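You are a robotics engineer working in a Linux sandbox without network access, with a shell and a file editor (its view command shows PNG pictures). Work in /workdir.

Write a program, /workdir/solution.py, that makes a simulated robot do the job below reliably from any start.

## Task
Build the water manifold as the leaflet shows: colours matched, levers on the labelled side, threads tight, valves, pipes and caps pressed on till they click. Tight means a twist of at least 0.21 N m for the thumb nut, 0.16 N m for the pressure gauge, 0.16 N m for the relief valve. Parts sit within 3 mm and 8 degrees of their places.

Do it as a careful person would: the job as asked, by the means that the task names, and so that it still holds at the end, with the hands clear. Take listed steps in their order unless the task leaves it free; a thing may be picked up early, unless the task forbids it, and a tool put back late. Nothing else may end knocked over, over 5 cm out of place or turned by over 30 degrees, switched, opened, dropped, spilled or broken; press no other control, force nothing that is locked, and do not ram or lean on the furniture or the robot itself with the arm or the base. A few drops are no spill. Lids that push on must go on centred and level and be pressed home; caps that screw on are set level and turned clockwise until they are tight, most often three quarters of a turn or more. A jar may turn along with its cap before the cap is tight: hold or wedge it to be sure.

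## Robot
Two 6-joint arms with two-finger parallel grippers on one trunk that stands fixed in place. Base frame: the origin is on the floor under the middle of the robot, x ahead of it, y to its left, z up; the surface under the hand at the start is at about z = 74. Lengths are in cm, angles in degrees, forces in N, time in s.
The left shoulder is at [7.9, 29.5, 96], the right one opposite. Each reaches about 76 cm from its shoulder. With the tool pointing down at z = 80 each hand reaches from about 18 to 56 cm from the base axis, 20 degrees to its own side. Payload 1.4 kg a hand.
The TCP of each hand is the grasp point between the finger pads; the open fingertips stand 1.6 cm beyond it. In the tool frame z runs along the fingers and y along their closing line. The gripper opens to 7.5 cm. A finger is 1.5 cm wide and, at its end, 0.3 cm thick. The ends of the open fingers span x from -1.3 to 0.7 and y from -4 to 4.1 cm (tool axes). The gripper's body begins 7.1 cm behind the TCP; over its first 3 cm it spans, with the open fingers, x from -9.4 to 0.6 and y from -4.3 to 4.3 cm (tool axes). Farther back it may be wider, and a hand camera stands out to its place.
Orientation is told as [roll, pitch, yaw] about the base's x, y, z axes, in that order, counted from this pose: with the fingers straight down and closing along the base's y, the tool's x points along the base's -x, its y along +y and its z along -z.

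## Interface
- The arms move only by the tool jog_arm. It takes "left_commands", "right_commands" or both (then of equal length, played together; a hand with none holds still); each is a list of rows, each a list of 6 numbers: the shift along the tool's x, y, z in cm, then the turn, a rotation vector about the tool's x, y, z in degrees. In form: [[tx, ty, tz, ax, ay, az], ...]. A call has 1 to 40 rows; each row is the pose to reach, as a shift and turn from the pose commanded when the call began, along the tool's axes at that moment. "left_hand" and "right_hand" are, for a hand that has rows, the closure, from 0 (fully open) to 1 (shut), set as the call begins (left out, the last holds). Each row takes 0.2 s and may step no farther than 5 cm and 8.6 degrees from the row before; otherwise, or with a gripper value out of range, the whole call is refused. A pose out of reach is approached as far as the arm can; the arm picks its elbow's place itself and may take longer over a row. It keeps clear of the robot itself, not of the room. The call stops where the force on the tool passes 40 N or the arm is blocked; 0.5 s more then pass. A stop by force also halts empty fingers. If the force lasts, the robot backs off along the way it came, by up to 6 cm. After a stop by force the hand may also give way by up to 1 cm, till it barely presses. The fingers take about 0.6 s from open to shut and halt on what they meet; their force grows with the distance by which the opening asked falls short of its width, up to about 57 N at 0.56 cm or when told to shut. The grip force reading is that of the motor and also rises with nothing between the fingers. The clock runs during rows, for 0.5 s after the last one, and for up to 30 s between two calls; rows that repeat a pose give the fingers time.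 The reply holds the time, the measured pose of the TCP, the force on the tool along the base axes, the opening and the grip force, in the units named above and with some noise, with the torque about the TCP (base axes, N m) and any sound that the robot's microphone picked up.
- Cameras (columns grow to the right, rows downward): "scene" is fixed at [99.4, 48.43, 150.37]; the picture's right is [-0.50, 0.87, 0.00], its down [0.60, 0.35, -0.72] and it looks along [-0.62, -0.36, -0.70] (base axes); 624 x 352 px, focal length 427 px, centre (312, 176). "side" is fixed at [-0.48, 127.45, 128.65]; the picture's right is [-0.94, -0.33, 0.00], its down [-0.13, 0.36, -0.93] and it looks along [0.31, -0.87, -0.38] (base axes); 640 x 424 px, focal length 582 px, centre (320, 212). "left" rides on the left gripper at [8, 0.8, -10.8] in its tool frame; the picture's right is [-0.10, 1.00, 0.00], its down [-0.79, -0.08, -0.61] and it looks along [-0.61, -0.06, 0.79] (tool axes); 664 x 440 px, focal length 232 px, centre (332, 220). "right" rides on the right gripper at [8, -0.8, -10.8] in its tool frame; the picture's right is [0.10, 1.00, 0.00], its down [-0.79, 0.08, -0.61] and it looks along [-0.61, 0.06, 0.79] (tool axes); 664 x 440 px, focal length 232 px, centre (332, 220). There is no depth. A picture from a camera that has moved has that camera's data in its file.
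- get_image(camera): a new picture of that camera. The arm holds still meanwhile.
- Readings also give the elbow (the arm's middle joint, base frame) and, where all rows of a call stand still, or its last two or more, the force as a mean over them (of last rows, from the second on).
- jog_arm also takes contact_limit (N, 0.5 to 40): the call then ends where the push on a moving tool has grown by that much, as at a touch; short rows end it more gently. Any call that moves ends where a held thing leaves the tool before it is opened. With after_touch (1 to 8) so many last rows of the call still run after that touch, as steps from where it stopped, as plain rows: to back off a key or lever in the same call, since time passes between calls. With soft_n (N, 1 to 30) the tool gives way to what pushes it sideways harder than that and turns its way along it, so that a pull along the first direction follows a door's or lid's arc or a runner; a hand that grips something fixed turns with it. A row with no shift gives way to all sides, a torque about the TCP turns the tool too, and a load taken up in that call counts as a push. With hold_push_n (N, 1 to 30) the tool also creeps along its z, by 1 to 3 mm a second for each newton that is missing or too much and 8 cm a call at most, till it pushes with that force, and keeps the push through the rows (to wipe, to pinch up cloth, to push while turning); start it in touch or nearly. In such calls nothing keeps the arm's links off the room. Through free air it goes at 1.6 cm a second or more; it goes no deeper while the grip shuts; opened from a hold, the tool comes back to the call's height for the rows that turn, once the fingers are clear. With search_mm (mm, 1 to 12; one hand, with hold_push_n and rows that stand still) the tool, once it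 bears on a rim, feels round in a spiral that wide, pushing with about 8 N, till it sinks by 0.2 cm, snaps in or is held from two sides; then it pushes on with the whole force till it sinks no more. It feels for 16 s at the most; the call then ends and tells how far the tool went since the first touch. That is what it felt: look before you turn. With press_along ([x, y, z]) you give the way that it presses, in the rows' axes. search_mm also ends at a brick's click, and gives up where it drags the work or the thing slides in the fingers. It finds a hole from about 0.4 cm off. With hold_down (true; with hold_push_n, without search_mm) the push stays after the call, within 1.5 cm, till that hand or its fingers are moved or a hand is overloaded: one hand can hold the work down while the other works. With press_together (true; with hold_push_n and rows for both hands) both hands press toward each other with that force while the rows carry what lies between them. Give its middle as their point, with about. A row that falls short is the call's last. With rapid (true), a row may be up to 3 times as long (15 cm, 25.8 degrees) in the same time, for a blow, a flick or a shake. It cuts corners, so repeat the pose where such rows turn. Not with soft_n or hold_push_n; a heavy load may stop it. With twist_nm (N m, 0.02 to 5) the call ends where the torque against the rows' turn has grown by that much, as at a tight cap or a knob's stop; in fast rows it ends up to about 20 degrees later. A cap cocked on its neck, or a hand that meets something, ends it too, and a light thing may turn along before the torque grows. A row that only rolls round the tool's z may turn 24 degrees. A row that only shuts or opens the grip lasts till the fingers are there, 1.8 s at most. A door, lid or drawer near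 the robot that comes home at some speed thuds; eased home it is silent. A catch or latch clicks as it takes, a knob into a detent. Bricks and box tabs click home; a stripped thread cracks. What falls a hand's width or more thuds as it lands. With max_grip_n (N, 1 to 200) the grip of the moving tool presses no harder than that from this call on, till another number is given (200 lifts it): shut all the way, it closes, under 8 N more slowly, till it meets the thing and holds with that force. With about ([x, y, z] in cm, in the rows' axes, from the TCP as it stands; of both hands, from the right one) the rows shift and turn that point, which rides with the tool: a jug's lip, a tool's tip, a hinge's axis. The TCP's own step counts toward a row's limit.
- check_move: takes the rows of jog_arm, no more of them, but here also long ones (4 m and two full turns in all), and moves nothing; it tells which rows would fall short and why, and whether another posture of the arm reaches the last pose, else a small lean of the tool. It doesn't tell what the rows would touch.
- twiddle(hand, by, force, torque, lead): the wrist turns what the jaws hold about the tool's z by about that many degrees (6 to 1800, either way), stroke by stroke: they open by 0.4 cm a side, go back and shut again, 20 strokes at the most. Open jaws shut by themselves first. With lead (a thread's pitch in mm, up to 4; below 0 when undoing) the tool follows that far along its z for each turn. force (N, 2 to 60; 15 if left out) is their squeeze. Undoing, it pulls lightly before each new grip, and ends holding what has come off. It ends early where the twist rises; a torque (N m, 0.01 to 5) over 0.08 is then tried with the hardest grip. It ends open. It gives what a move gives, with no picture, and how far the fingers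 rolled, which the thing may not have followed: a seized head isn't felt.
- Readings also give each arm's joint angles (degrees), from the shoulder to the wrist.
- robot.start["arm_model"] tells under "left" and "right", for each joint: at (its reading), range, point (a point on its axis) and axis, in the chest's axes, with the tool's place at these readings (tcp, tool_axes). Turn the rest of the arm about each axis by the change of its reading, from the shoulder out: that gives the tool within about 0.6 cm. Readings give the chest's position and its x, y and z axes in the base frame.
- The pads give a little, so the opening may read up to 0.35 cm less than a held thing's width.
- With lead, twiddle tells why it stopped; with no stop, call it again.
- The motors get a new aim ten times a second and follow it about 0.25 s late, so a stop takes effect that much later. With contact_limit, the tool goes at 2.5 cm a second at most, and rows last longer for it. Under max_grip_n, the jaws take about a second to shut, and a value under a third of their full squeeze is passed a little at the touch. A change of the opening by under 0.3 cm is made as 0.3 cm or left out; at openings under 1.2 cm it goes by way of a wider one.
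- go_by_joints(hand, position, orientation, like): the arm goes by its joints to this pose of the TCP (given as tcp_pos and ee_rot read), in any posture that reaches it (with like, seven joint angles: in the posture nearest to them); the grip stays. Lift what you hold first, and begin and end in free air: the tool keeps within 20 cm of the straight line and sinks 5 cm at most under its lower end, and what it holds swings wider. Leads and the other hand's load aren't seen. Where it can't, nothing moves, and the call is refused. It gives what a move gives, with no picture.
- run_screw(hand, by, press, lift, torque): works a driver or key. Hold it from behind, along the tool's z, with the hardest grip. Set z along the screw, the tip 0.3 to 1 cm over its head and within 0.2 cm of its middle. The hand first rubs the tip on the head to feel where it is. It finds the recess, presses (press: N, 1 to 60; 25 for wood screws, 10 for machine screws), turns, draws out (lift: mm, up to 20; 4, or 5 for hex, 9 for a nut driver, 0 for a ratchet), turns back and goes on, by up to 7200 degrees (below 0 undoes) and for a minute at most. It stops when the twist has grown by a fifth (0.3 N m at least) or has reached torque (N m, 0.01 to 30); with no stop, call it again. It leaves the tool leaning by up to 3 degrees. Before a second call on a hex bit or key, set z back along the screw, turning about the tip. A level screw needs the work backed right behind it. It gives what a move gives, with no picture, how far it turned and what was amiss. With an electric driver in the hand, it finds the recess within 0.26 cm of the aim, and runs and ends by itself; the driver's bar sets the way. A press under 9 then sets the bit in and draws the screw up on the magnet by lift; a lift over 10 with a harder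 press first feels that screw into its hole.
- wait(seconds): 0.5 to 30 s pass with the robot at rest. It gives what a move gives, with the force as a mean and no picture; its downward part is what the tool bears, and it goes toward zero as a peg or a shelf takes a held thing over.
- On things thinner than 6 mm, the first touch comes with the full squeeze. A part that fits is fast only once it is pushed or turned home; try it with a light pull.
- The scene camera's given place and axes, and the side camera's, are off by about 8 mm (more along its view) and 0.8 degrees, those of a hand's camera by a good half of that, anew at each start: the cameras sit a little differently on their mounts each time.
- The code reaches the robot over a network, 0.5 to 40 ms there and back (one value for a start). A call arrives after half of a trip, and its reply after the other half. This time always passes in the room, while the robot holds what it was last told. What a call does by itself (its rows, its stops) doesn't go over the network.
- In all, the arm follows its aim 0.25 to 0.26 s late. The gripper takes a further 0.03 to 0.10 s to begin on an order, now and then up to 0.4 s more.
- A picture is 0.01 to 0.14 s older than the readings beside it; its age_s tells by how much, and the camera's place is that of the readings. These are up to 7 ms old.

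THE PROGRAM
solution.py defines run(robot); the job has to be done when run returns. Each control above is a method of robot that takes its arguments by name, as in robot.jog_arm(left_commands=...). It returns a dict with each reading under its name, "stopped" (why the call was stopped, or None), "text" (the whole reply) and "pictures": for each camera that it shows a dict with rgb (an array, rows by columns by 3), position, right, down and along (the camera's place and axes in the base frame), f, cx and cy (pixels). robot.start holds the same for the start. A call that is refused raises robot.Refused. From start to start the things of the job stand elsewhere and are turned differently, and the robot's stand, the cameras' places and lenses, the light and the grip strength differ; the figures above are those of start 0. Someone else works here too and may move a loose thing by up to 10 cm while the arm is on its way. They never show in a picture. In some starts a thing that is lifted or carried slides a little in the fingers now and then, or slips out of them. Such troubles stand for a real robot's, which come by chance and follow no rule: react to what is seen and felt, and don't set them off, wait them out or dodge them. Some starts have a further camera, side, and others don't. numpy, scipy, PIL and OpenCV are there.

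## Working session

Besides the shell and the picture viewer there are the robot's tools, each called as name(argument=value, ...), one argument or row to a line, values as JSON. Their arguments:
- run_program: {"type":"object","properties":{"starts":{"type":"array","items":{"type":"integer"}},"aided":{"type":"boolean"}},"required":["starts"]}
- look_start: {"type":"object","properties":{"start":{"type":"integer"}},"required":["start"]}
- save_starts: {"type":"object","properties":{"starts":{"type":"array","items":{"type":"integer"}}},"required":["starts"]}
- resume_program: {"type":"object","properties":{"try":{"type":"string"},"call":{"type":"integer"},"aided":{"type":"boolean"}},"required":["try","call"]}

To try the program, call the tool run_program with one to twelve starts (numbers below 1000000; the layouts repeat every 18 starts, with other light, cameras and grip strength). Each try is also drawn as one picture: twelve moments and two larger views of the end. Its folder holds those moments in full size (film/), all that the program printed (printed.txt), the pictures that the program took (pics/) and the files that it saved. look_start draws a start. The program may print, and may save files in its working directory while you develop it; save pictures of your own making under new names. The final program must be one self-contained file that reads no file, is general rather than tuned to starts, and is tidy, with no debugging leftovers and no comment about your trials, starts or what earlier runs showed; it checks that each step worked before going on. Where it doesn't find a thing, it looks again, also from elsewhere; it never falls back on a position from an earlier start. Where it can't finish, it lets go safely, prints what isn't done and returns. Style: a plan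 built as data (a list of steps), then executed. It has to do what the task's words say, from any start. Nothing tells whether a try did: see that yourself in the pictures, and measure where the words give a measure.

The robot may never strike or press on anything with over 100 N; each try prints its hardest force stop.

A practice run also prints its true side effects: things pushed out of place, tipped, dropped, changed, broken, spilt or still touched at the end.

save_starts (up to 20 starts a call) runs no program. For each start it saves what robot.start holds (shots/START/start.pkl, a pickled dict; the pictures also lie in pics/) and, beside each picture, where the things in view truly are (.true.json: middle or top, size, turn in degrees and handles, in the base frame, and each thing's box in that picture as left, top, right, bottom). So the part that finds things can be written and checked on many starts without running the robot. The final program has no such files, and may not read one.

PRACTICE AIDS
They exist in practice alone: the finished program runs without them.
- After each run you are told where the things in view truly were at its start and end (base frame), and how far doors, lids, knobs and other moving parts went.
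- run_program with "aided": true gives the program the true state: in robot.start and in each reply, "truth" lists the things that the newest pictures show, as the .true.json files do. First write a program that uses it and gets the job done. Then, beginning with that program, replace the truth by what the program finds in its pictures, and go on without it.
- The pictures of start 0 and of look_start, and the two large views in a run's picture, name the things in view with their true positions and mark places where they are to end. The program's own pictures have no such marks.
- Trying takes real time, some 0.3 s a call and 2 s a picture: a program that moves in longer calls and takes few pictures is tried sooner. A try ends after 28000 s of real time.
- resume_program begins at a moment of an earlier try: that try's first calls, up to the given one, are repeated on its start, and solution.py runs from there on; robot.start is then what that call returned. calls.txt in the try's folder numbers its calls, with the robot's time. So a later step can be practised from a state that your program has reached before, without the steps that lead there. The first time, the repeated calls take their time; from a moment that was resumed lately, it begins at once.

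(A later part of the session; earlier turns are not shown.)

```bash
cd /workdir; cat src/10_geometry.py src/20_solids.py src/25_parts.py
```

```text
"""Builds the water manifold with both arms.

Lengths are in cm, angles in radians unless a name says otherwise, poses are 4 x 4 matrices.
Each arm is calibrated against the mounting plate with its own hand camera; parts are found
and measured by fitting simple solid models to the pictures. The job itself is the list PLAN.
"""
import copy
import functools
import itertools
import math
from dataclasses import dataclass

import cv2
import numpy as np
from scipy import ndimage
from scipy.optimize import linear_sum_assignment
from scipy.spatial import ConvexHull
from scipy.spatial.transform import Rotation

X, Y, Z = np.eye(3)
DEG = math.pi / 180
TABLE = 74.0
TOOL_DOWN = np.diag([-1.0, 1.0, -1.0])
CROSS = np.cross(np.eye(3)[:, None], np.eye(3)).swapaxes(1, 2)


class Trouble(Exception):
    """A step did not work out."""


# ---------------------------------------------------------------- geometry

def unit(v):
    return v / (np.linalg.norm(v, axis=-1, keepdims=True) + 1e-12)


def size(v):
    return float(np.linalg.norm(v))


def dot(a, b):
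    return (a * b).sum(-1)


def turn(rotvec):
    """The rotation matrices of one rotation vector or of an array of them."""
    rotvec = np.asarray(rotvec, float)
    angle = np.linalg.norm(rotvec, axis=-1)[..., None, None]
    skew = np.tensordot(unit(rotvec), CROSS, 1)
    return np.eye(3) + np.sin(angle) * skew + (1 - np.cos(angle)) * skew @ skew


def about(axis, angles):
    return turn(np.asarray(angles, float)[..., None] * axis)


def rotvec_of(rotation):
    return Rotation.from_matrix(rotation).as_rotvec()


def wrap(angle):
    return (angle + math.pi) % (2 * math.pi) - math.pi


def angle_about(axis, a, b):
    return np.arctan2(dot(axis, np.cross(a, b)), dot(a, b) - dot(a, axis) * dot(b, axis))


def angle_between(a, b):
    return np.arctan2(np.linalg.norm(np.cross(a, b), axis=-1), dot(a, b))


def pose(position=(0, 0, 0), rotation=np.eye(3)):
    result = np.zeros(np.broadcast_shapes(np.shape(position)[:-1], rotation.shape[:-2]) + (4, 4))
    result[..., :3, :3], result[..., :3, 3], result[..., 3, 3] = rotation, position, 1
    return result


def turned(rotation, vector):
    return (rotation[..., :3, :3] @ np.asarray(vector, float)[..., None])[..., 0]


def inverse(frame):
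    back = frame[..., :3, :3].swapaxes(-1, -2)
    return pose(-turned(back, frame[..., :3, 3]), back)


def apply(frame, points):
    """Many points through one frame, or one point through many frames."""
    if frame.ndim == 2:
        return np.asarray(points, float) @ frame[:3, :3].T + frame[:3, 3]
    return turned(frame, points) + frame[..., :3, 3]


def swing(rotation, pivot):
    """The rigid motion that turns about a point."""
    return pose(pivot - turned(rotation, pivot), rotation)


def shifted(frame, shift):
    return pose(shift) @ frame


def nudged(frame, twist):
    """The frame turned about its own origin by twist[:3] and shifted by twist[3:], in outer axes."""
    return pose(frame[:3, 3] + twist[..., 3:], turn(twist[..., :3]) @ frame[:3, :3])


def twist_between(start, end):
    return np.r_[rotvec_of(end[:3, :3] @ start[:3, :3].T), end[:3, 3] - start[:3, 3]]


def heading(frame):
    return math.atan2(frame[1, 0], frame[0, 0])


def leaning(tool):
    """How far the fingers point away from straight down."""
    return np.arccos(-tool[..., 2, 2].clip(-1, 1))


def tool_pose(position, yaw=0.0, pitch=0.0, roll=0.0):
    """A pose of the tool; with all angles zero the fingers point down and close along y."""
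    return pose(position, about(Z, yaw) @ about(Y, pitch) @ about(X, roll) @ TOOL_DOWN)


def combinations(*ranges):
    """Every combination of the ranges' values, as one flat array for each range."""
    return [values.ravel() for values in np.meshgrid(*ranges, indexing="ij")]


# ---------------------------------------------------------------- solid models

COLOURS = 12
WOOD, BRASS, BLACK, RED, GREEN, BLUE, WHITE, GREY, BRIGHT, COPPER, YELLOW, SHINY = range(COLOURS)


class Solid:
    """A convex piece of a thing, in the thing's own axes."""

    def __init__(self, corners, colour):
        hull = ConvexHull(corners)
        self.corners, self.faces = hull.points[hull.vertices], hull.points[hull.simplices]
        self.planes = np.unique(hull.equations.round(6), axis=0)
        self.centre = self.corners.mean(0)
        self.reach = np.linalg.norm(self.corners - self.centre, axis=1).max()
        self.colour = colour

    def entry(self, origin, rays):
        """How far along each ray it enters the solid; infinite where it misses."""
        slope = rays @ self.planes[:, :3].T
        with np.errstate(divide="ignore", invalid="ignore"):
            meets = -(self.planes[:, :3] @ origin + self.planes[:, 3]) / slope
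        near = np.where(slope < 0, meets, -np.inf).max(1)
        far = np.where(slope > 0, meets, np.inf).min(1)
        return np.where((near < far) & (near > 0), near, np.inf)

    def distance(self, points):
        """A lower bound of the distance to the solid, below zero inside."""
        return (points @ self.planes[:, :3].T + self.planes[:, 3]).max(1)

    def skin(self, spacing):
        """Points that cover the surface, the corners first."""
        points = [self.corners]
        for face in self.faces:
            count = int(2 * np.ptp(face, axis=0).max() / spacing) + 1
            a, b = combinations(range(count + 1), range(count + 1))
            points.append(np.c_[a, b, count - a - b][a + b <= count] @ face / count)
        points = np.vstack(points)
        return points[np.unique(np.floor(points / spacing), axis=0, return_index=True)[1]]


def lathe(colour, *rings, sides=24, phase=0.0, at=None):
    """A solid of revolution about z from (diameter, height) rings; few sides give a prism."""
    angles = phase + np.arange(sides) * 2 * math.pi / sides
    grow = 2 / (1 + math.cos(math.pi / sides)) if sides > 8 else 1.0
    corners = np.vstack([np.c_[np.cos(angles) * grow * d / 2, np.sin(angles) * grow * d / 2, np.full(sides, z)]
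                         for d, z in rings])
    return Solid(corners if at is None else apply(at, corners), colour)


def box(colour, xs, ys, zs):
    return Solid([(x, y, z) for x in xs for y in ys for z in zs], colour)


def cast(bodies, origin, rays):
    """Distance and colour of what each ray meets first among (solids, pose) pairs."""
    depth, colour = np.full(len(rays), np.inf), np.full(len(rays), WOOD)
    for solids, frame in bodies:
        start, local = apply(inverse(frame), origin), rays @ frame[:3, :3]
        for solid in solids:
            towards = solid.centre - start
            near = np.flatnonzero(towards @ towards - (local @ towards) ** 2 < solid.reach ** 2)
            if len(near):
                meets = solid.entry(start, local[near])
                first = meets < depth[near]
                depth[near[first]], colour[near[first]] = meets[first], solid.colour
    return depth, colour


# ---------------------------------------------------------------- the things of the job and the hand

@dataclass
class Grip:
    """A place at which the fingers may take a part: their tips pass it by the depth.

    Turns are directions of the closing line in degrees, and the offset moves the place along it.
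    An endwise grip closes along the part's axis; its turns are the directions from which the fingers come.
    What stands out beside the place by no more than the bulge may come between the fingers.
    """
    height: float
    width: float
    depth: float
    turns: tuple = (0,)
    offset: float = 0.0
    cost: float = 0.0
    lean: int = 110
    endwise: bool = False
    bulge: float = 0.06


@dataclass(eq=False)
class Kind:
    """A sort of part. Its z axis points up once it is fitted, and its origin is the middle of its foot."""
    name: str
    solids: list
    grips: list = ()
    rests: list = ()
    keyed: bool = False

    def __post_init__(self):
        corners = np.vstack([solid.corners for solid in self.solids])
        self.height = corners[:, 2].max()
        self.middle = Z * self.height / 2
        self.reach = np.linalg.norm(corners - self.middle, axis=1).max()
        self.skin = np.vstack([solid.skin(max(0.6, self.reach / 20)) for solid in self.solids])
        rotations = [about(Y, tilt * DEG) @ about(Z, spin * DEG) for tilt, spin in [(0, 0), *self.rests]]
        self.rests = [pose(-turned(rotation, self.middle) * [1, 1, 0] - Z * (corners @ rotation[2]).min(), rotation)
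                      for rotation in rotations]
        self.faces = {}

    def face(self, direction):
        """Points that stand for the part as seen along a direction, with their colours, and points just around it."""
        key = tuple(np.round(direction * 8).astype(int))
        if key not in self.faces:
            along = unit(np.array(key, float))
            axes = np.linalg.svd(along[None])[2][1:]
            cell = min(math.sqrt(ConvexHull(self.skin @ axes.T).volume / 90), 0.6)
            ticks = cell * np.arange(-int(self.reach / cell) - 2, int(self.reach / cell) + 3)
            points = self.middle + np.c_[tuple(combinations(ticks, ticks))] @ axes
            eye = self.middle - 300 * along
            depth, colour = cast([(self.solids, np.eye(4))], eye, unit(points - eye))
            hit = np.isfinite(depth)
            apart, (rows, columns) = ndimage.distance_transform_edt(~hit.reshape(len(ticks), -1), return_indices=True)
            ring, nearest = (apart.ravel() > 1) & (apart.ravel() <= 2), (rows * len(ticks) + columns).ravel()
            points = eye + unit(points - eye) * depth[nearest, None]
            inner, ring = hit & (colour != SHINY), np.flatnonzero(ring & (colour[nearest] != SHINY))[::2]
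            points[inner] -= 0.08 * unit((points[inner] - self.middle) @ axes.T @ axes)
            self.faces[key] = (np.vstack([points[inner], points[ring]]), np.r_[colour[inner], colour[nearest[ring]]],
                               inner.sum(), inner.sum() * cell ** 2)
        return self.faces[key]


PLATE_LENGTH, PLATE_WIDTH, PLATE_TOP, STUD_TOP, STUD_SPAN = 33.5, 8.86, 0.8, 5.5, 15.21
TAB, BAR_TOP, PORT_TOP, STUB_TOP, STUB_SPAN = 0.42, 2.8, 4.3, 4.0, 11.28
PORTS = np.array([1.5, 0.5, -0.5, -1.5]) * 4.505
LABELLED = {"blue": BLUE, "red": RED, "white": WHITE, "green": GREEN}

PLATE = [box(GREY, (-PLATE_WIDTH / 2, PLATE_WIDTH / 2), (-PLATE_LENGTH / 2, PLATE_LENGTH / 2),
             (PLATE_TOP - 0.1, PLATE_TOP))]
STUDS = [lathe(SHINY, (0.78, PLATE_TOP), (0.78, STUD_TOP), sides=12, at=pose(Y * y)) for y in (STUD_SPAN, -STUD_SPAN)]
INLET = pose((0, 11.3, 1.3), about(Y, -90 * DEG))

BAR = Kind("manifold bar", [
    box(SHINY, (-1.24, 1.24), (-12.85, 12.85), (0, BAR_TOP - 0.05)),
    box(BRIGHT, (-1.25, 1.25), (-12.86, 12.86), (BAR_TOP - 0.05, BAR_TOP)),
    box(SHINY, (-1.24, 1.24), (-16.59, 16.59), (0, TAB - 0.03)),
    *[box(BRIGHT, (-1.25, 1.25), (12.86 * k, 16.6 * k), (TAB - 0.03, TAB)) for k in (1, -1)],
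    lathe(BRASS, (2.15, 1.25), (2.15, 2.1), sides=6, phase=30 * DEG, at=INLET),
    lathe(BRASS, (1.72, 2.1), (1.72, 3.68), (1.52, 3.78), at=INLET),
    *[lathe(BRASS, (1.08, BAR_TOP), (1.08, STUB_TOP - 0.08), (0.92, STUB_TOP), at=pose(Y * y))
      for y in (STUB_SPAN, -STUB_SPAN)],
    *[lathe(COPPER, (1.47, BAR_TOP), (1.47, PORT_TOP - 0.08), (1.31, PORT_TOP), at=pose(Y * y)) for y in PORTS]],
    [Grip(3.7, 5.97, 0.65, (0, 180), lean=30)], keyed=True)
SPACER = Kind("spacer sleeve", [lathe(BLACK, (2.17, 0), (2.17, 2.2))], [Grip(1.3, 2.17, 0.7)], [(90, 0)])
NUT = Kind("thumb nut", [lathe(BRASS, (2.76, 0.58), (2.76, 1.6), sides=12), lathe(BRASS, (1.6, 0), (1.6, 0.58))],
           [Grip(1.2, 2.72, 0.45, lean=40)], [(180, 0)])
GAUGE = Kind("pressure gauge", [
    lathe(BLACK, (4.25, 2.4), (4.55, 2.55), (4.55, 4.1), (4.35, 4.4), sides=32),
    lathe(BRIGHT, (4.07, 4.3), (4.07, 4.42), sides=32),
    lathe(BRASS, (2.08, 0), (2.08, 2.4), sides=6)], [Grip(3.4, 4.55, 0.9)], [(180, 0), (60, 0)])
RELIEF = Kind("relief valve", [
    lathe(BRASS, (2.08, 0), (2.08, 1.5), sides=6),
    lathe(BRASS, (2.19, 1.5), (2.19, 3.8)),
    lathe(YELLOW, (2.75, 3.8), (2.75, 5.28), (2.16, 5.58))],
    [Grip(4.5, 2.75, 0.8), Grip(2.79, 5.58, 0.55, cost=2.0, endwise=True)], [(83.6, 0)])
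CAP = Kind("test cap", [lathe(BLACK, (2.66, 0), (2.66, 1.84), (2.0, 2.2))], [Grip(1.1, 2.66, 0.65)],
           [(90, 0), (180, 0)])
VALVES = {name: Kind(f"{name} lever valve", [
    lathe(BRASS, (2.34, 0), (2.34, 5.0)),
    box(colour, (-2.25, -1.65), (-0.57, 0.57), (1.39, 4.5))],
    [Grip(3.8, 2.34, 0.9, (0, 180)), Grip(3.6, 3.42, 0.8, (90, 270), -0.54, 0.3),
     Grip(3.6, 3.49, 0.7, (74, 106, 254, 286), -0.57, 0.6),
     Grip(2.5, 5.0, 0.55, range(4, 360, 10), cost=1.5, endwise=True)], [(90, 106), (90, -106)], keyed=True)
    for name, colour in LABELLED.items()}
PIPES = {name: Kind(f"{name} pipe", [
    lathe(colour, (1.55, 0), (1.55, 5.0)),
    lathe(BRASS, (2.26, 5.0), (2.26, 5.55), sides=6),
    lathe(BRASS, (1.8, 5.55), (1.8, 6.8), (1.6, 6.9))],
    [Grip(6.25, 1.8, 0.5, bulge=0.25), Grip(3.2, 1.55, 0.45, cost=0.6), Grip(3.45, 6.9, 0.45, cost=2.5, endwise=True)],
    [(88, 30)])
    for name, colour in LABELLED.items()}
STOCK = {BAR: 1, SPACER: 2, NUT: 2, GAUGE: 1, RELIEF: 1, CAP: 4,
         **{kind: 1 for kind in [*VALVES.values(), *PIPES.values()]}}

TRAY_LENGTH, TRAY_WIDTH, TRAY_FLOOR, TRAY_RIM = 28.0, 25.0, 0.4, 1.25
TRAY = [box(WOOD, (-14, 14), (-12.5, 12.5), (0, TRAY_FLOOR)),
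        *[box(WOOD, (13.6 * k, 14 * k), (-12.5, 12.5), (0, TRAY_RIM)) for k in (1, -1)],
        *[box(WOOD, (-14, 14), (12.1 * k, 12.5 * k), (0, TRAY_RIM)) for k in (1, -1)]]
PEG_ROWS = {1: [(8.0, 2.83, 1.25), (8.0, 8.5, 1.25), (-0.9, 6.0, 0.7), (-8.5, 6.0, 0.7)],
            -1: [(8.5, 2.8, 1.0), (8.5, 8.4, 1.0), (-8.0, 5.1, 1.0)]}
PEGS = {side: [lathe(WOOD, (width, 0), (width, TRAY_RIM), sides=10, at=pose((x, y * k, 0)))
               for x, y, width in rows for k in (1, -1)] for side, rows in PEG_ROWS.items()}
BEAM_FRONT = 16.3
TRUNK = [box(BLACK, (-8, BEAM_FRONT), (-42.5, 42.5), (78, 85.9)), box(BLACK, (-8, 1), (-4, 4), (85, 150)),
         *[lathe(BLACK, (11, 85), (11, 102), sides=10, at=pose((6, y, 0))) for y in (30, -30)]]
LEAFLET_WIDTH, LEAFLET_HEIGHT, LEAFLET_SLOPE = 42.6, 27.0, 0.5
UNSEEN = [box(WOOD, (0, 90), (-80, 80), (TABLE, TABLE + 7))]

OPEN, FINGERTIP, PAD_MIDDLE = 7.5, 1.62, -0.25


def finger(front, backs):
    """A finger's pieces from its tip on, given where its front edge is and where its back edge is at each cut."""
    cuts = list(zip((FINGERTIP, -1.12, -3.8, -5.2, -6.4), backs, (0.25, 0.75, 1.85, 2.5, 3.0), (0.25, 0.4, 0.8, 1.2, 1.5)))
    return [Solid([corner for z, back, front_y, back_y in pair
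                   for corner in [(front, 0, z), (front, front_y, z), (back, 0, z), (back, back_y, z)]], BLACK)
            for pair in zip(cuts, cuts[1:])]


FINGER = finger(0.55, (-0.56, -2.98, -6.0, -9.4, -9.4))
FINGER_ROOM = finger(0.65, (-0.72, -4.0, -7.3, -9.4, -9.4))
PALM = [box(BLACK, (-9.4, 0.7), (-4.8, 4.8), (-9.0, -6.4))]
MIRROR = np.diag([1.0, -1.0, 1.0, 1.0])


def hand_bodies(width):
    """The fingers and the gripper's body in the tool's axes."""
    return [(FINGER, pose(Y * width / 2)), (FINGER, MIRROR @ pose(Y * width / 2)), (PALM, np.eye(4))]


def balls(points, radius):
    return np.c_[points, np.full(len(points), radius)]


FINGER_BALLS = np.vstack([balls(solid.skin(spacing), radius) for solid, spacing, radius
                          in zip(FINGER_ROOM, (0.45, 0.8, 1.2, 1.2), (0.0, 0.15, 0.3, 0.3))])
BODY_BALLS = np.vstack([balls(PALM[0].skin(1.6), 0.5), balls([(-4.4, 0, z) for z in (-11, -14, -17)], 3.8),
                        balls([(x, 0, -11.7) for x in (0, 2, 4, 6)], 1.5), balls([(8.7, 0, -11.6)], 3.0)])


def hand_balls(width):
    """Balls that cover the hand, as rows of place and radius in the tool's axes."""
    finger = FINGER_BALLS + [0, width / 2, 0, 0]
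    return np.vstack([finger, finger * [1, -1, 1, 1], BODY_BALLS])
```

```bash
cd /workdir; cat src/27_colours.py | cut -c1-140 | head -12; cat src/30_vision.py src/35_detect.py
```

```text
# Each colour is a mixture of Gaussians over log red, log green/red and log blue/red, all relative to the table's
# wood. A row holds the colour, a weight, the mean and the lower triangle of the covariance's square root.
SHADES = [
    (WOOD, 0.01, -0.47, -0.04, -0.09, 0.213, 0.005, 0.030, 0.000, 0.037, 0.054),
    (WOOD, 0.06, -0.41, -0.04, -0.09, 0.202, 0.008, 0.029, 0.009, 0.037, 0.054),
    (WOOD, 0.93, 0.07, 0.00, 0.01, 0.163, 0.009, 0.025, 0.021, 0.020, 0.045),
    (BRASS, 0.01, -1.04, -0.27, -0.56, 0.268, 0.005, 0.064, -0.148, 0.072, 0.146),
    (BRASS, 0.34, -0.27, -0.22, -0.84, 0.145, 0.006, 0.041, -0.002, 0.073, 0.094),
    (BRASS, 0.03, -0.52, -0.15, -0.51, 0.266, 0.067, 0.071, 0.157, 0.133, 0.111),
    (BRASS, 0.54, 0.02, -0.06, -0.46, 0.226, 0.033, 0.036, 0.076, 0.062, 0.073),
    (BRASS, 0.09, 0.38, 0.14, 0.12, 0.121, 0.014, 0.064, 0.018, 0.168, 0.120),
    (BLACK, 0.02, -1.75, 0.16, 0.44, 0.217, -0.010, 0.044, -0.027, 0.048, 0.055),
# ---------------------------------------------------------------- pictures

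class Palette:
    """Tells colours apart in one camera's pictures, with the wooden table as the reference."""

    LEVELS = 56
    STEPS = np.round(np.sqrt(np.arange(256) / 255) * (LEVELS - 1)).astype(np.int32)

    def __init__(self, wood):
        self.wood = unit(wood)
        values = 255 * np.linspace(0, 1, self.LEVELS) ** 2
        logs = np.log(np.c_[tuple(combinations(values, values, values))] + 6) - np.log(wood + 6)
        logs[:, 1:] -= logs[:, :1]
        density = np.zeros((COLOURS, len(logs)))
        for colour, weight, *numbers in SHADES:
            root = np.zeros((3, 3))
            root[np.tril_indices(3)] = numbers[3:]
            apart = (logs - numbers[:3]) @ np.linalg.inv(root).T
            density[colour] += weight / root.diagonal().prod() * (1 + dot(apart, apart) / 12) ** -7.5
        density[WOOD] *= 4
        second, first = np.sort(density, axis=0)[-2:]
        rival = np.where(density == first, second, first)
        self.table = np.round(255 * density / (density + 0.3 * rival + 0.02)).astype(np.uint8)
        self.table[SHINY] = 128

    def index(self, rgb):
        steps = self.STEPS[cv2.GaussianBlur(rgb, (0, 0), 0.6)]
        return (steps[..., 0] * self.LEVELS + steps[..., 1]) * self.LEVELS + steps[..., 2]


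class Shot:
    """A hand camera's picture with the pose from which it was taken."""

    NEAR = 2.0

    def __init__(self, picture, camera, palette, hand=(), told=None):
        self.rgb = np.ascontiguousarray(picture["rgb"], np.uint8)
        self.focal, self.centre = picture["f"], np.array([picture["cx"], picture["cy"]])
        self.extent = np.array(self.rgb.shape[1::-1])
        self.camera, self.palette, self.hand, self.told = camera, palette, list(hand), told
        self.shades = palette.index(self.rgb) if palette else None
        self.open = cv2.erode(1 - self.cover(self.fingers()), np.ones((5, 5)), borderValue=0)

    def odds(self, colour):
        """For each pixel, from 0 to 1, how well it goes with a colour."""
        return self.palette.table[colour][self.shades] / np.float32(255)

    def odds_at(self, colours, pixels):
        columns, rows = self.cells(pixels)
        return self.palette.table[colours, self.shades[rows, columns]] / np.float32(255)

    def cells(self, pixels):
        return (np.clip(pixels[..., k], 0, self.extent[k] - 1).astype(np.int32) for k in (0, 1))

    def shows(self, points, mask=None):
        """Which points lie in the picture, clear of the hand."""
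        columns, rows = self.cells(self.project(points))
        return (self.depth(points) > self.NEAR) & ((self.open if mask is None else mask)[rows, columns] > 0)

    def cover(self, bodies):
        """The picture's pixels that some (solids, pose) pairs would fill."""
        mask = np.zeros(self.rgb.shape[:2], np.uint8)
        for solids, frame in bodies:
            for solid in solids:
                corners = self.ahead(apply(frame, solid.corners))
                if len(corners):
                    hull = cv2.convexHull(np.round(4 * self.project(corners) - 2).astype(np.int32))
                    cv2.fillConvexPoly(mask, hull, 1, shift=2)
        return mask

    def depth(self, points):
        return (points - self.origin) @ self.camera[:3, 2]

    def ahead(self, corners):
        """The corners of that piece of a convex solid which lies well before the camera."""
        depth = self.depth(corners) - self.NEAR
        front, back = combinations(np.flatnonzero(depth > 0), np.flatnonzero(depth <= 0))
        shares = depth[front] / (depth[front] - depth[back])
        return np.vstack([corners[depth > 0], corners[front] + shares[:, None] * (corners[back] - corners[front])])

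    @property
    def origin(self):
        return self.camera[:3, 3]

    def fingers(self):
        return [(solids, self.camera @ frame) for solids, frame in self.hand]

    def project(self, points):
        local = (np.asarray(points) - self.origin) @ self.camera[:3, :3]
        return self.centre + self.focal * local[..., :2] / np.maximum(local[..., 2:], 0.5)

    def rays(self, pixels):
        flat = (np.asarray(pixels, float) - self.centre) / self.focal
        return unit(np.concatenate([flat, np.ones(flat.shape[:-1] + (1,))], -1) @ self.camera[:3, :3].T)

    def at_height(self, pixels, height):
        rays = self.rays(pixels)
        return self.origin + rays * (height - self.origin[2]) / np.minimum(rays[..., 2:], -1e-3)

    def inside(self, pixels, border=2):
        return ((pixels > border) & (pixels < self.extent - border)).all(-1)

    @staticmethod
    def sample(image, pixels):
        """The image's values at a two-dimensional array of pixels."""
        grid = (pixels - 0.5).astype(np.float32)
        return cv2.remap(image.astype(np.float32, copy=False), grid, None, cv2.INTER_LINEAR, borderMode=cv2.BORDER_REPLICATE)


def wood_colour(shots):
    """The usual colour of the table before the robot."""
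    points = np.c_[tuple(combinations(np.arange(24, 52, 0.5), np.arange(-45, 45, 0.5), [TABLE]))]
    rgb = np.vstack([shot.sample(shot.rgb, shot.project(points[shot.shows(points)])[None])[0] for shot in shots])
    return np.median(rgb[rgb[:, 0] >= min(1.3, np.median(rgb[:, 0] / (rgb[:, 2] + 1))) * rgb[:, 2]], 0)


def outline(shot, solids, frame, others, spacing):
    """Points on a thing's visible colour edges: place on the thing, pixel, normal, colours inside and outside."""
    points, normals = [np.zeros((0, 3))], [np.zeros((0, 2))]
    for solid in solids:
        corners = shot.ahead(apply(frame, solid.corners))
        if not len(corners):
            continue
        hull = cv2.convexHull(shot.project(corners).astype(np.float32), returnPoints=False)[:, 0]
        ring = corners[np.r_[hull, hull[0]]]
        steps, depths = np.diff(shot.project(ring), axis=0), shot.depth(ring)
        run = np.r_[0, np.cumsum(np.linalg.norm(steps, axis=1))]
        along = np.arange(spacing / 2, run[-1], spacing)
        side = np.searchsorted(run, along) - 1
        share = (along - run[side]) / (run[side + 1] - run[side])
        share = share * depths[side] / (share * depths[side] + (1 - share) * depths[side + 1])
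        points.append(ring[side] + share[:, None] * (ring[side + 1] - ring[side]))
        normals.append(unit(steps[side] @ [[0, -1], [1, 0]]))
    points, normals = np.vstack(points), np.vstack(normals)
    pixels = shot.project(points)
    keep = shot.inside(pixels, 4) & (shot.depth(points) > shot.NEAR + 0.5)
    points, pixels, normals = points[keep], pixels[keep], normals[keep]
    count = len(points)
    rays = shot.rays(np.vstack([pixels - 0.4 * normals, pixels + 0.8 * normals, pixels + 3 * normals,
                                pixels - 3 * normals]))
    own_depth, own = cast([(solids, frame)], shot.origin, rays[:2 * count])
    other_depth, other = cast(others, shot.origin, rays)
    distance = np.linalg.norm(points - shot.origin, axis=1)
    outer = np.where(own_depth[count:] < other_depth[count:2 * count], own[count:], other[count:2 * count])
    keep = (own_depth[:count] < distance + 0.3) & (own_depth[count:] > distance - 0.3) & (outer != own[:count])
    keep &= own[:count] != SHINY
    keep &= (other_depth.reshape(4, -1) > distance).all(0) & (own_depth[:count] > distance - 1.5)
    return apply(inverse(frame), points[keep]), pixels[keep], normals[keep], own[:count][keep], outer[keep]


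def find_edges(shot, pixels, normals, inner, outer, reach):
    """How far along each normal the picture turns from the inner colour to the outer; NaN where it does not."""
    offsets = np.arange(-reach - 3, reach + 3.01, 0.5)
    lines = pixels[:, None] + offsets[None, :, None] * normals[:, None]
    rows = np.arange(len(pixels))
    rgb = ndimage.gaussian_filter1d(shot.sample(shot.rgb, lines), 1.2, axis=1)
    chance = ndimage.uniform_filter1d(shot.odds_at(inner[:, None], lines), 4, axis=1)
    fits = np.roll(chance, 4, 1) * (1 - np.roll(chance, -3, 1))
    step = np.roll(rgb, -4, 1) - np.roll(rgb, 4, 1)
    step[inner == GREY] = shot.palette.wood * shot.palette.wood.sum() - 1  # blind to the plate's dark, warm sides
    slope = np.maximum((np.gradient(rgb, axis=1) * unit(step)).sum(-1), 0)
    peaks = (slope >= np.roll(slope, 1, 1)) & (slope > np.roll(slope, -1, 1)) & (abs(offsets) <= reach)
    score = peaks * fits * np.minimum(slope / (0.03 * rgb.max(-1) + 2), 1.5) * shot.inside(lines, 3)
    best = (score * (1 - 0.4 * (offsets / reach) ** 2)).argmax(1).clip(1, len(offsets) - 2)
    before, peak, after = slope[rows, best - 1], slope[rows, best], slope[rows, best + 1]
    found = offsets[best] + 0.25 * (before - after) / np.minimum(before - 2 * peak + after, -1e-6)
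    return np.where(score[rows, best] > 0.12, found, np.nan)


@dataclass
class Fit:
    frame: np.ndarray
    information: np.ndarray
    hits: int
    total: int

    @property
    def share(self):
        return self.hits / max(self.total, 1)


def refine(shots, solids, frame, spread, others=(), reaches=(6, 4, 2.5, 1.5), spacing=2.0):
    """Fits a thing's pose to its edges. The spread is the covariance of the twist from the given pose."""
    prior, stiffness = frame, np.linalg.inv(spread + 1e-10 * np.eye(6))
    information, hits, total = np.zeros((6, 6)), 0, 0
    for reach in reaches:
        marks, total = [], 0
        for shot in shots:
            points, pixels, normals, inner, outer = outline(shot, solids, frame, [*others, *shot.fingers()], spacing)
            total += len(points)
            if len(points):
                offsets = find_edges(shot, pixels, normals, inner, outer, reach)
                good = np.isfinite(offsets)
                marks.append((shot, points[good], (pixels + offsets[:, None] * normals)[good], normals[good]))
        if sum(len(mark[1]) for mark in marks) < 8:
            return Fit(frame, np.zeros((6, 6)), 0, total)
        for scale in max(reach / 4, 0.4) * np.array([3, 1.5, 1, 1]):
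            misses, slopes = map(np.concatenate, zip(*(edge_misses(frame, *mark) for mark in marks)))
            weights = 1 / (1 + (misses / scale) ** 2) ** 2 / scale ** 2 * min(spacing / 6, 1)
            information = slopes.T @ (slopes * weights[:, None])
            pull = slopes.T @ (weights * misses) + stiffness @ twist_between(frame, prior)
            frame = nudged(frame, np.linalg.solve(information + stiffness, pull))
        hits = int((abs(misses) < 0.8).sum())
    return Fit(frame, information, hits, total)


def edge_misses(frame, shot, points, pixels, normals):
    """How far the found edges lie from the model's, in pixels, and how a twist of the thing changes that."""
    world = apply(frame, points)
    local = (world - shot.origin) @ shot.camera[:3, :3]
    flat = local[:, :2] / local[:, 2:]
    push = shot.focal / local[:, 2:] * np.c_[normals, -(normals * flat).sum(1)] @ shot.camera[:3, :3].T
    misses = ((pixels - shot.centre - shot.focal * flat) * normals).sum(1)
    return misses, np.c_[np.cross(world - frame[:3, 3], push), push]


def carried(covariance, start, end):
    """A twist's covariance about one point, told about another."""
    change = np.eye(6)
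    change[3:, :3] = np.cross(np.eye(3), end - start).T
    return change @ covariance @ change.T


def spreads(tilt, spin, across, up):
    return np.diag([tilt * DEG, tilt * DEG, spin * DEG, across, across, up]) ** 2


# ---------------------------------------------------------------- finding parts

SPINS = pose(rotation=about(Z, -15 * DEG * np.arange(24)))


def lattice(step, count):
    """Level shifts on a square grid, the shortest first."""
    shifts = np.c_[tuple(combinations(*[step * np.arange(-count, count + 1)] * 2, [0]))]
    return shifts[np.argsort(dot(shifts, shifts))]


def likeness(shot, kind, frame, mask, shifts=np.zeros((1, 3))):
    """How much a picture looks like a part at a pose, for each of some shifts of it.

    Gives the agreement (1 at best), the share of the part that is in view, and its area in square cm.
    """
    centre = apply(frame, kind.middle) + shifts.mean(0)
    points, colours, count, area = kind.face(unit(centre - shot.origin) @ frame[:3, :3])
    local = ((apply(frame, points) - shot.origin) @ shot.camera[:3, :3]).astype(np.float32)
    local = local + (shifts @ shot.camera[:3, :3]).astype(np.float32)[:, None]
    columns, rows = shot.cells(shot.centre + shot.focal * local[..., :2] / np.maximum(local[..., 2:], 0.5))
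    shown = mask[rows, columns]
    odds = shot.palette.table[colours, shot.shades[rows, columns]] * shown / np.float32(255)
    seen, spill = shown[:, :count].mean(1), odds[:, count:].sum(1) / (shown[:, count:].sum(1) + 1)
    return 2 * odds[:, :count].mean(1) - seen * (1 + spill * (0.6 + spill)), seen, area


def best_shots(shots, point, count=3):
    """The few pictures that show a place best."""
    near = point + np.array([[0, 0, 0], [2, 0, 0], [-2, 0, 0], [0, 2, 0], [0, -2, 0], [0, 0, 2]])
    seen = [shot for shot in shots if shot.shows(near).sum() >= 4]
    return sorted(seen, key=lambda shot: size(point - shot.origin) ** 2 / max(shot.origin[2] - point[2], 1)
                  + 5 * (~shot.shows(near)).sum())[:count]


def postures(kind, tumbled):
    """The ways in which a part may rest, each with its middle over the origin. Squat parts stand unless tumbled."""
    count = 90 if kind is BAR else 16
    for rest in kind.rests if tumbled or kind.height > 4.5 else kind.rests[:1]:
        level = abs(rest[2, 2]) > 0.99
        for yaw in np.arange(1 if level and not kind.keyed else count) * 2 * math.pi / count:
            yield pose(rotation=about(Z, yaw)) @ rest


def polish(shot, kind, frame, mask):
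    """Slides and turns a part on its floor till the picture fits best."""
    level = abs(frame[2, 2]) > 0.99 and not kind.keyed
    for step in (0.25, 0.12):
        shifts = lattice(step, 2)
        turns = [0] if level else step / kind.reach * np.array([0, -1, 1, -2, 2])
        frames = [swing(about(Z, yaw), apply(frame, kind.middle)) @ frame for yaw in turns]
        scores = np.array([likeness(shot, kind, each, mask, shifts)[0] for each in frames])
        best, shift = np.unravel_index(scores.argmax(), scores.shape)
        frame = shifted(frames[best], shifts[shift])
    return frame


def turn_lever(shot, kind, frame, mask):
    """Turns a valve about its axis till its lever is where the picture shows it. Other parts stay as they are."""
    if kind not in VALVES.values():
        return frame
    turns = np.arange(-60, 61, 5) * DEG
    frames = frame @ pose(rotation=about(Z, turns))
    return frames[np.argmax([likeness(shot, kind, each, mask)[0][0] for each in frames] - 0.15 * abs(turns))]


class Sighting:
    """A part as it may be seen in some pictures. Each picture's pose is a little off, so each has its own frame."""

    def __init__(self, kind, frame, shot, shots, masks):
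        self.kind, self.frames = kind, {shot: polish(shot, kind, frame, masks[shot])}
        frame, shifts = self.frames[shot], lattice(0.25, 4)
        for other in best_shots(shots, apply(frame, kind.middle)):
            if other is not shot:
                scores = likeness(other, kind, frame, masks[other], shifts)[0] - 0.15 * dot(shifts, shifts)
                self.frames[other] = shifted(frame, shifts[scores.argmax()])
        self.part, self.edges = Part(kind, frame), None
        self.weigh(masks)

    def weigh(self, masks):
        agreement, seen, area = np.array([np.hstack(likeness(shot, self.kind, frame, masks[shot]))
                                          for shot, frame in self.frames.items()]).T
        self.share = agreement.sum() / max(seen.sum(), 0.8, 0.5 * len(seen))
        self.worth = max(self.share, 0) * area.mean() * (1 if self.edges is None else 0.2 + 0.8 * self.edges)
        self.worth *= 1 if self.part.frame[2, 2] > 0.9 else 0.9 if self.kind.height > 4.5 else 0.7

    def trace(self, masks, others):
        """Fits the part to its edges in each picture and notes how many of them are where they should be."""
        fits = {shot: refine([shot], self.kind.solids, frame, rest_spread(self.kind, frame, up=0.2), others, (3, 1.5))
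                for shot, frame in self.frames.items()}
        self.edges = sum(fit.hits for fit in fits.values()) / (1 + sum(fit.total for fit in fits.values()))
        self.frames = {shot: fit.frame for shot, fit in fits.items()}
        self.part.frame = self.frames[best_shots(self.frames, self.part.centre)[0] if len(fits) > 1 else next(iter(fits))]
        self.weigh(masks)


def proposals(shots, kind, places, masks, tumbled):
    """Likely sightings of a part with its middle over some of these places."""
    found, frames = [], list(postures(kind, tumbled))
    tiles = np.unique(np.floor(places[:, :2] / 6), axis=0, return_inverse=True)[1].ravel()
    for tile in np.unique(tiles):
        shifts = places[tiles == tile]
        for shot in best_shots(shots, shifts.mean(0) + Z, 2):
            scores = np.array([likeness(shot, kind, frame, masks[shot], shifts)[0] for frame in frames])
            for _ in range(4):
                best, shift = np.unravel_index(scores.argmax(), scores.shape)
                if scores[best, shift] < 0.1:
                    break
                found.append(Sighting(kind, shifted(frames[best], shifts[shift]), shot, shots, masks))
                alike = np.array([frame[:3, 2] @ frames[best][:3, 2] > 0.5 and (frame[:3, 0] @ frames[best][:3, 0] > 0.3
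                                                                               or not kind.keyed) for frame in frames])
                scores[np.ix_(alike, np.linalg.norm(shifts - shifts[shift], axis=1) < 1.8)] = -1
    return found


def hints(shots, masks, colour, places):
    """Which places of a level grid have this colour somewhere above them."""
    best = 0
    for height in (1.0, 2.2, 3.6):
        points = places + Z * height
        shown = np.array([shot.shows(points, masks[shot]) & (np.linalg.norm(points - shot.origin, axis=-1) < 45)
                          for shot in shots])
        odds = np.array([shot.odds_at(colour, shot.project(points)) for shot in shots])
        best = np.maximum(best, (odds * shown).sum(0) / np.maximum(shown.sum(0), 1))
    return best > 0.35


def overlap(first, second):
    """Whether two parts' solids run deep into each other."""
    if size(first.centre - second.centre) > first.kind.reach + second.kind.reach:
        return False
    for a, b in ((first, second), (second, first)):
        points = apply(inverse(b.frame) @ a.frame, np.vstack([a.kind.skin, a.kind.middle]))
        if min(solid.distance(points).min() for solid in b.kind.solids) < -0.55:
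            return True
    return False


def find_parts(shots, scene, wanted, area, tumbled):
    """Looks for parts that are not yet known, in the area that some places span. Wanted counts them by kind."""
    cell, known = 0.45, scene.parts
    places = np.stack(np.meshgrid(*(np.arange(area[:, k].min() - 1, area[:, k].max() + 1, cell) for k in (0, 1)), [0],
                                  indexing="ij"), -1)[:, :, 0]
    places[..., 2] = scene.floor(places)
    others = [part.body for part in known] + scene.leaflet + [scene.beam]
    masks = {shot: shot.open * (1 - shot.cover(others)) for shot in shots}
    colours = {kind: {solid.colour for solid in kind.solids} - {SHINY} for kind in wanted}
    apart = {colour: cell * ndimage.distance_transform_edt(~hints(shots, masks, colour, places))
             for colour in set().union(*colours.values())}
    candidates = []
    for kind in wanted:
        distances = np.sort([apart[colour] for colour in colours[kind]], axis=0)
        near = (distances[0] < 0.5) & (distances[:2].max(0) < kind.reach - 0.3)
        if kind is BAR:
            near = (apart[BRIGHT] < 0.4) & (apart[COPPER] < 5)
        candidates += proposals(shots, kind, places[near], masks, tumbled)
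    found = []
    while candidates := [each for each in candidates if each.share > 0.25]:
        best = max(candidates, key=lambda each: each.worth)
        part = best.part
        if sum(each.kind is part.kind for each in found) >= wanted[part.kind] or any(
                overlap(part, other) for other in [*known, *found]):
            candidates.remove(best)
            continue
        if best.edges is None:
            best.trace(masks, [each.body for each in [*known, *found]])
            continue
        candidates.remove(best)
        log('  found', part.kind.name, part.centre, part.frame[2, 2].round(2), round(best.share, 2), round(best.edges, 2))
        for shot in shots:
            masks[shot] = masks[shot] * (1 - shot.cover([(part.kind.solids, best.frames.get(shot, part.frame))]))
        for each in candidates:
            if size(each.part.centre - part.centre) < each.kind.reach + part.kind.reach + 4:
                each.weigh(masks)
        found.append(part)
    return found


def clear_view(shot, scene, part):
    """The pixels of a picture in which nothing can stand before a part."""
    nearer = [other.body for other in scene.parts
              if size(other.centre - shot.origin) < size(part.centre - shot.origin) - 1]
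    return shot.open * (1 - shot.cover(nearer + [scene.beam] * int(shot.origin[0] < part.centre[0])))


def track(shots, scene, part, slack=1.2):
    """Corrects a resting part's pose by close pictures. Gives whether it is there, or None if it is out of view."""
    kind, others = part.kind, [scene.beam, *scene.bodies(part)]
    mask, shifts = clear_view(shots[-1], scene, part), lattice(slack / 5, 5)
    agreement, seen, _ = likeness(shots[-1], kind, part.frame, mask, shifts)
    if seen[0] < 0.5:
        return None
    frame = shifted(part.frame, shifts[(agreement - 0.1 * dot(shifts, shifts)).argmax()])
    frame = polish(shots[-1], kind, frame, mask)
    fit = refine(shots, kind.solids, frame, rest_spread(kind, frame, up=0.3), others, (5, 3, 2, 1.5))
    agreement, seen, _ = likeness(shots[-1], kind, fit.frame, mask)
    log('  track', kind.name, (agreement[0] / max(seen[0], 0.5)).round(2), round(fit.share, 2), tw(part.frame, fit.frame)) if size(part.centre - shots[-1].origin) < 19 and slack != 1.0 else 0
    if agreement[0] < 0.2 * seen[0] or fit.share < 0.35:
        return False
    part.frame = fit.frame
    return True


def second_thought(shot, scene, part):
    """Gives a part another colour or turns it round if a close picture fits that better. Tells if it did."""
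    kind, frame = part.kind, part.frame
    lying = abs(frame[2, 2]) < 0.5 and not kind.keyed
    flipped = swing(about(Z, math.pi), part.centre) @ frame if lying else frame @ swing(about(X, math.pi), kind.middle)
    family = next((list(kinds.values()) for kinds in (VALVES, PIPES) if kind in kinds.values()), [kind])
    frames = [frame, flipped] if abs(frame[2, 2]) < 0.5 else [frame]
    if frame[2, 2] > 0.9 and kind in VALVES.values():
        frames = frame @ SPINS
    mask = clear_view(shot, scene, part)
    rivals = [(other, polish(shot, other, each, mask)) for other in family for each in frames]
    scores = np.array([likeness(shot, *rival, mask)[0][0] for rival in rivals])
    log('  rivals', scores.reshape(len(family), -1).max(1), scores.reshape(len(family), -1)[family.index(kind)]) if len(scores) > 1 else 0
    if scores.max() < scores[family.index(kind) * len(frames)] + 0.08:
        return False
    part.kind, part.frame = rivals[scores.argmax()]
    return True


def rest_spread(kind, frame, across=0.4, up=0.12):
    """How far a resting part may be from a rough pose."""
    upright = abs(frame[2, 2]) > 0.99
    spin = 2 if kind is BAR else 12
    spread = spreads(0.3, 0.01 if upright and not kind.keyed else spin, across, up)
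    return carried(spread, apply(frame, kind.middle), frame[:3, 3])
```

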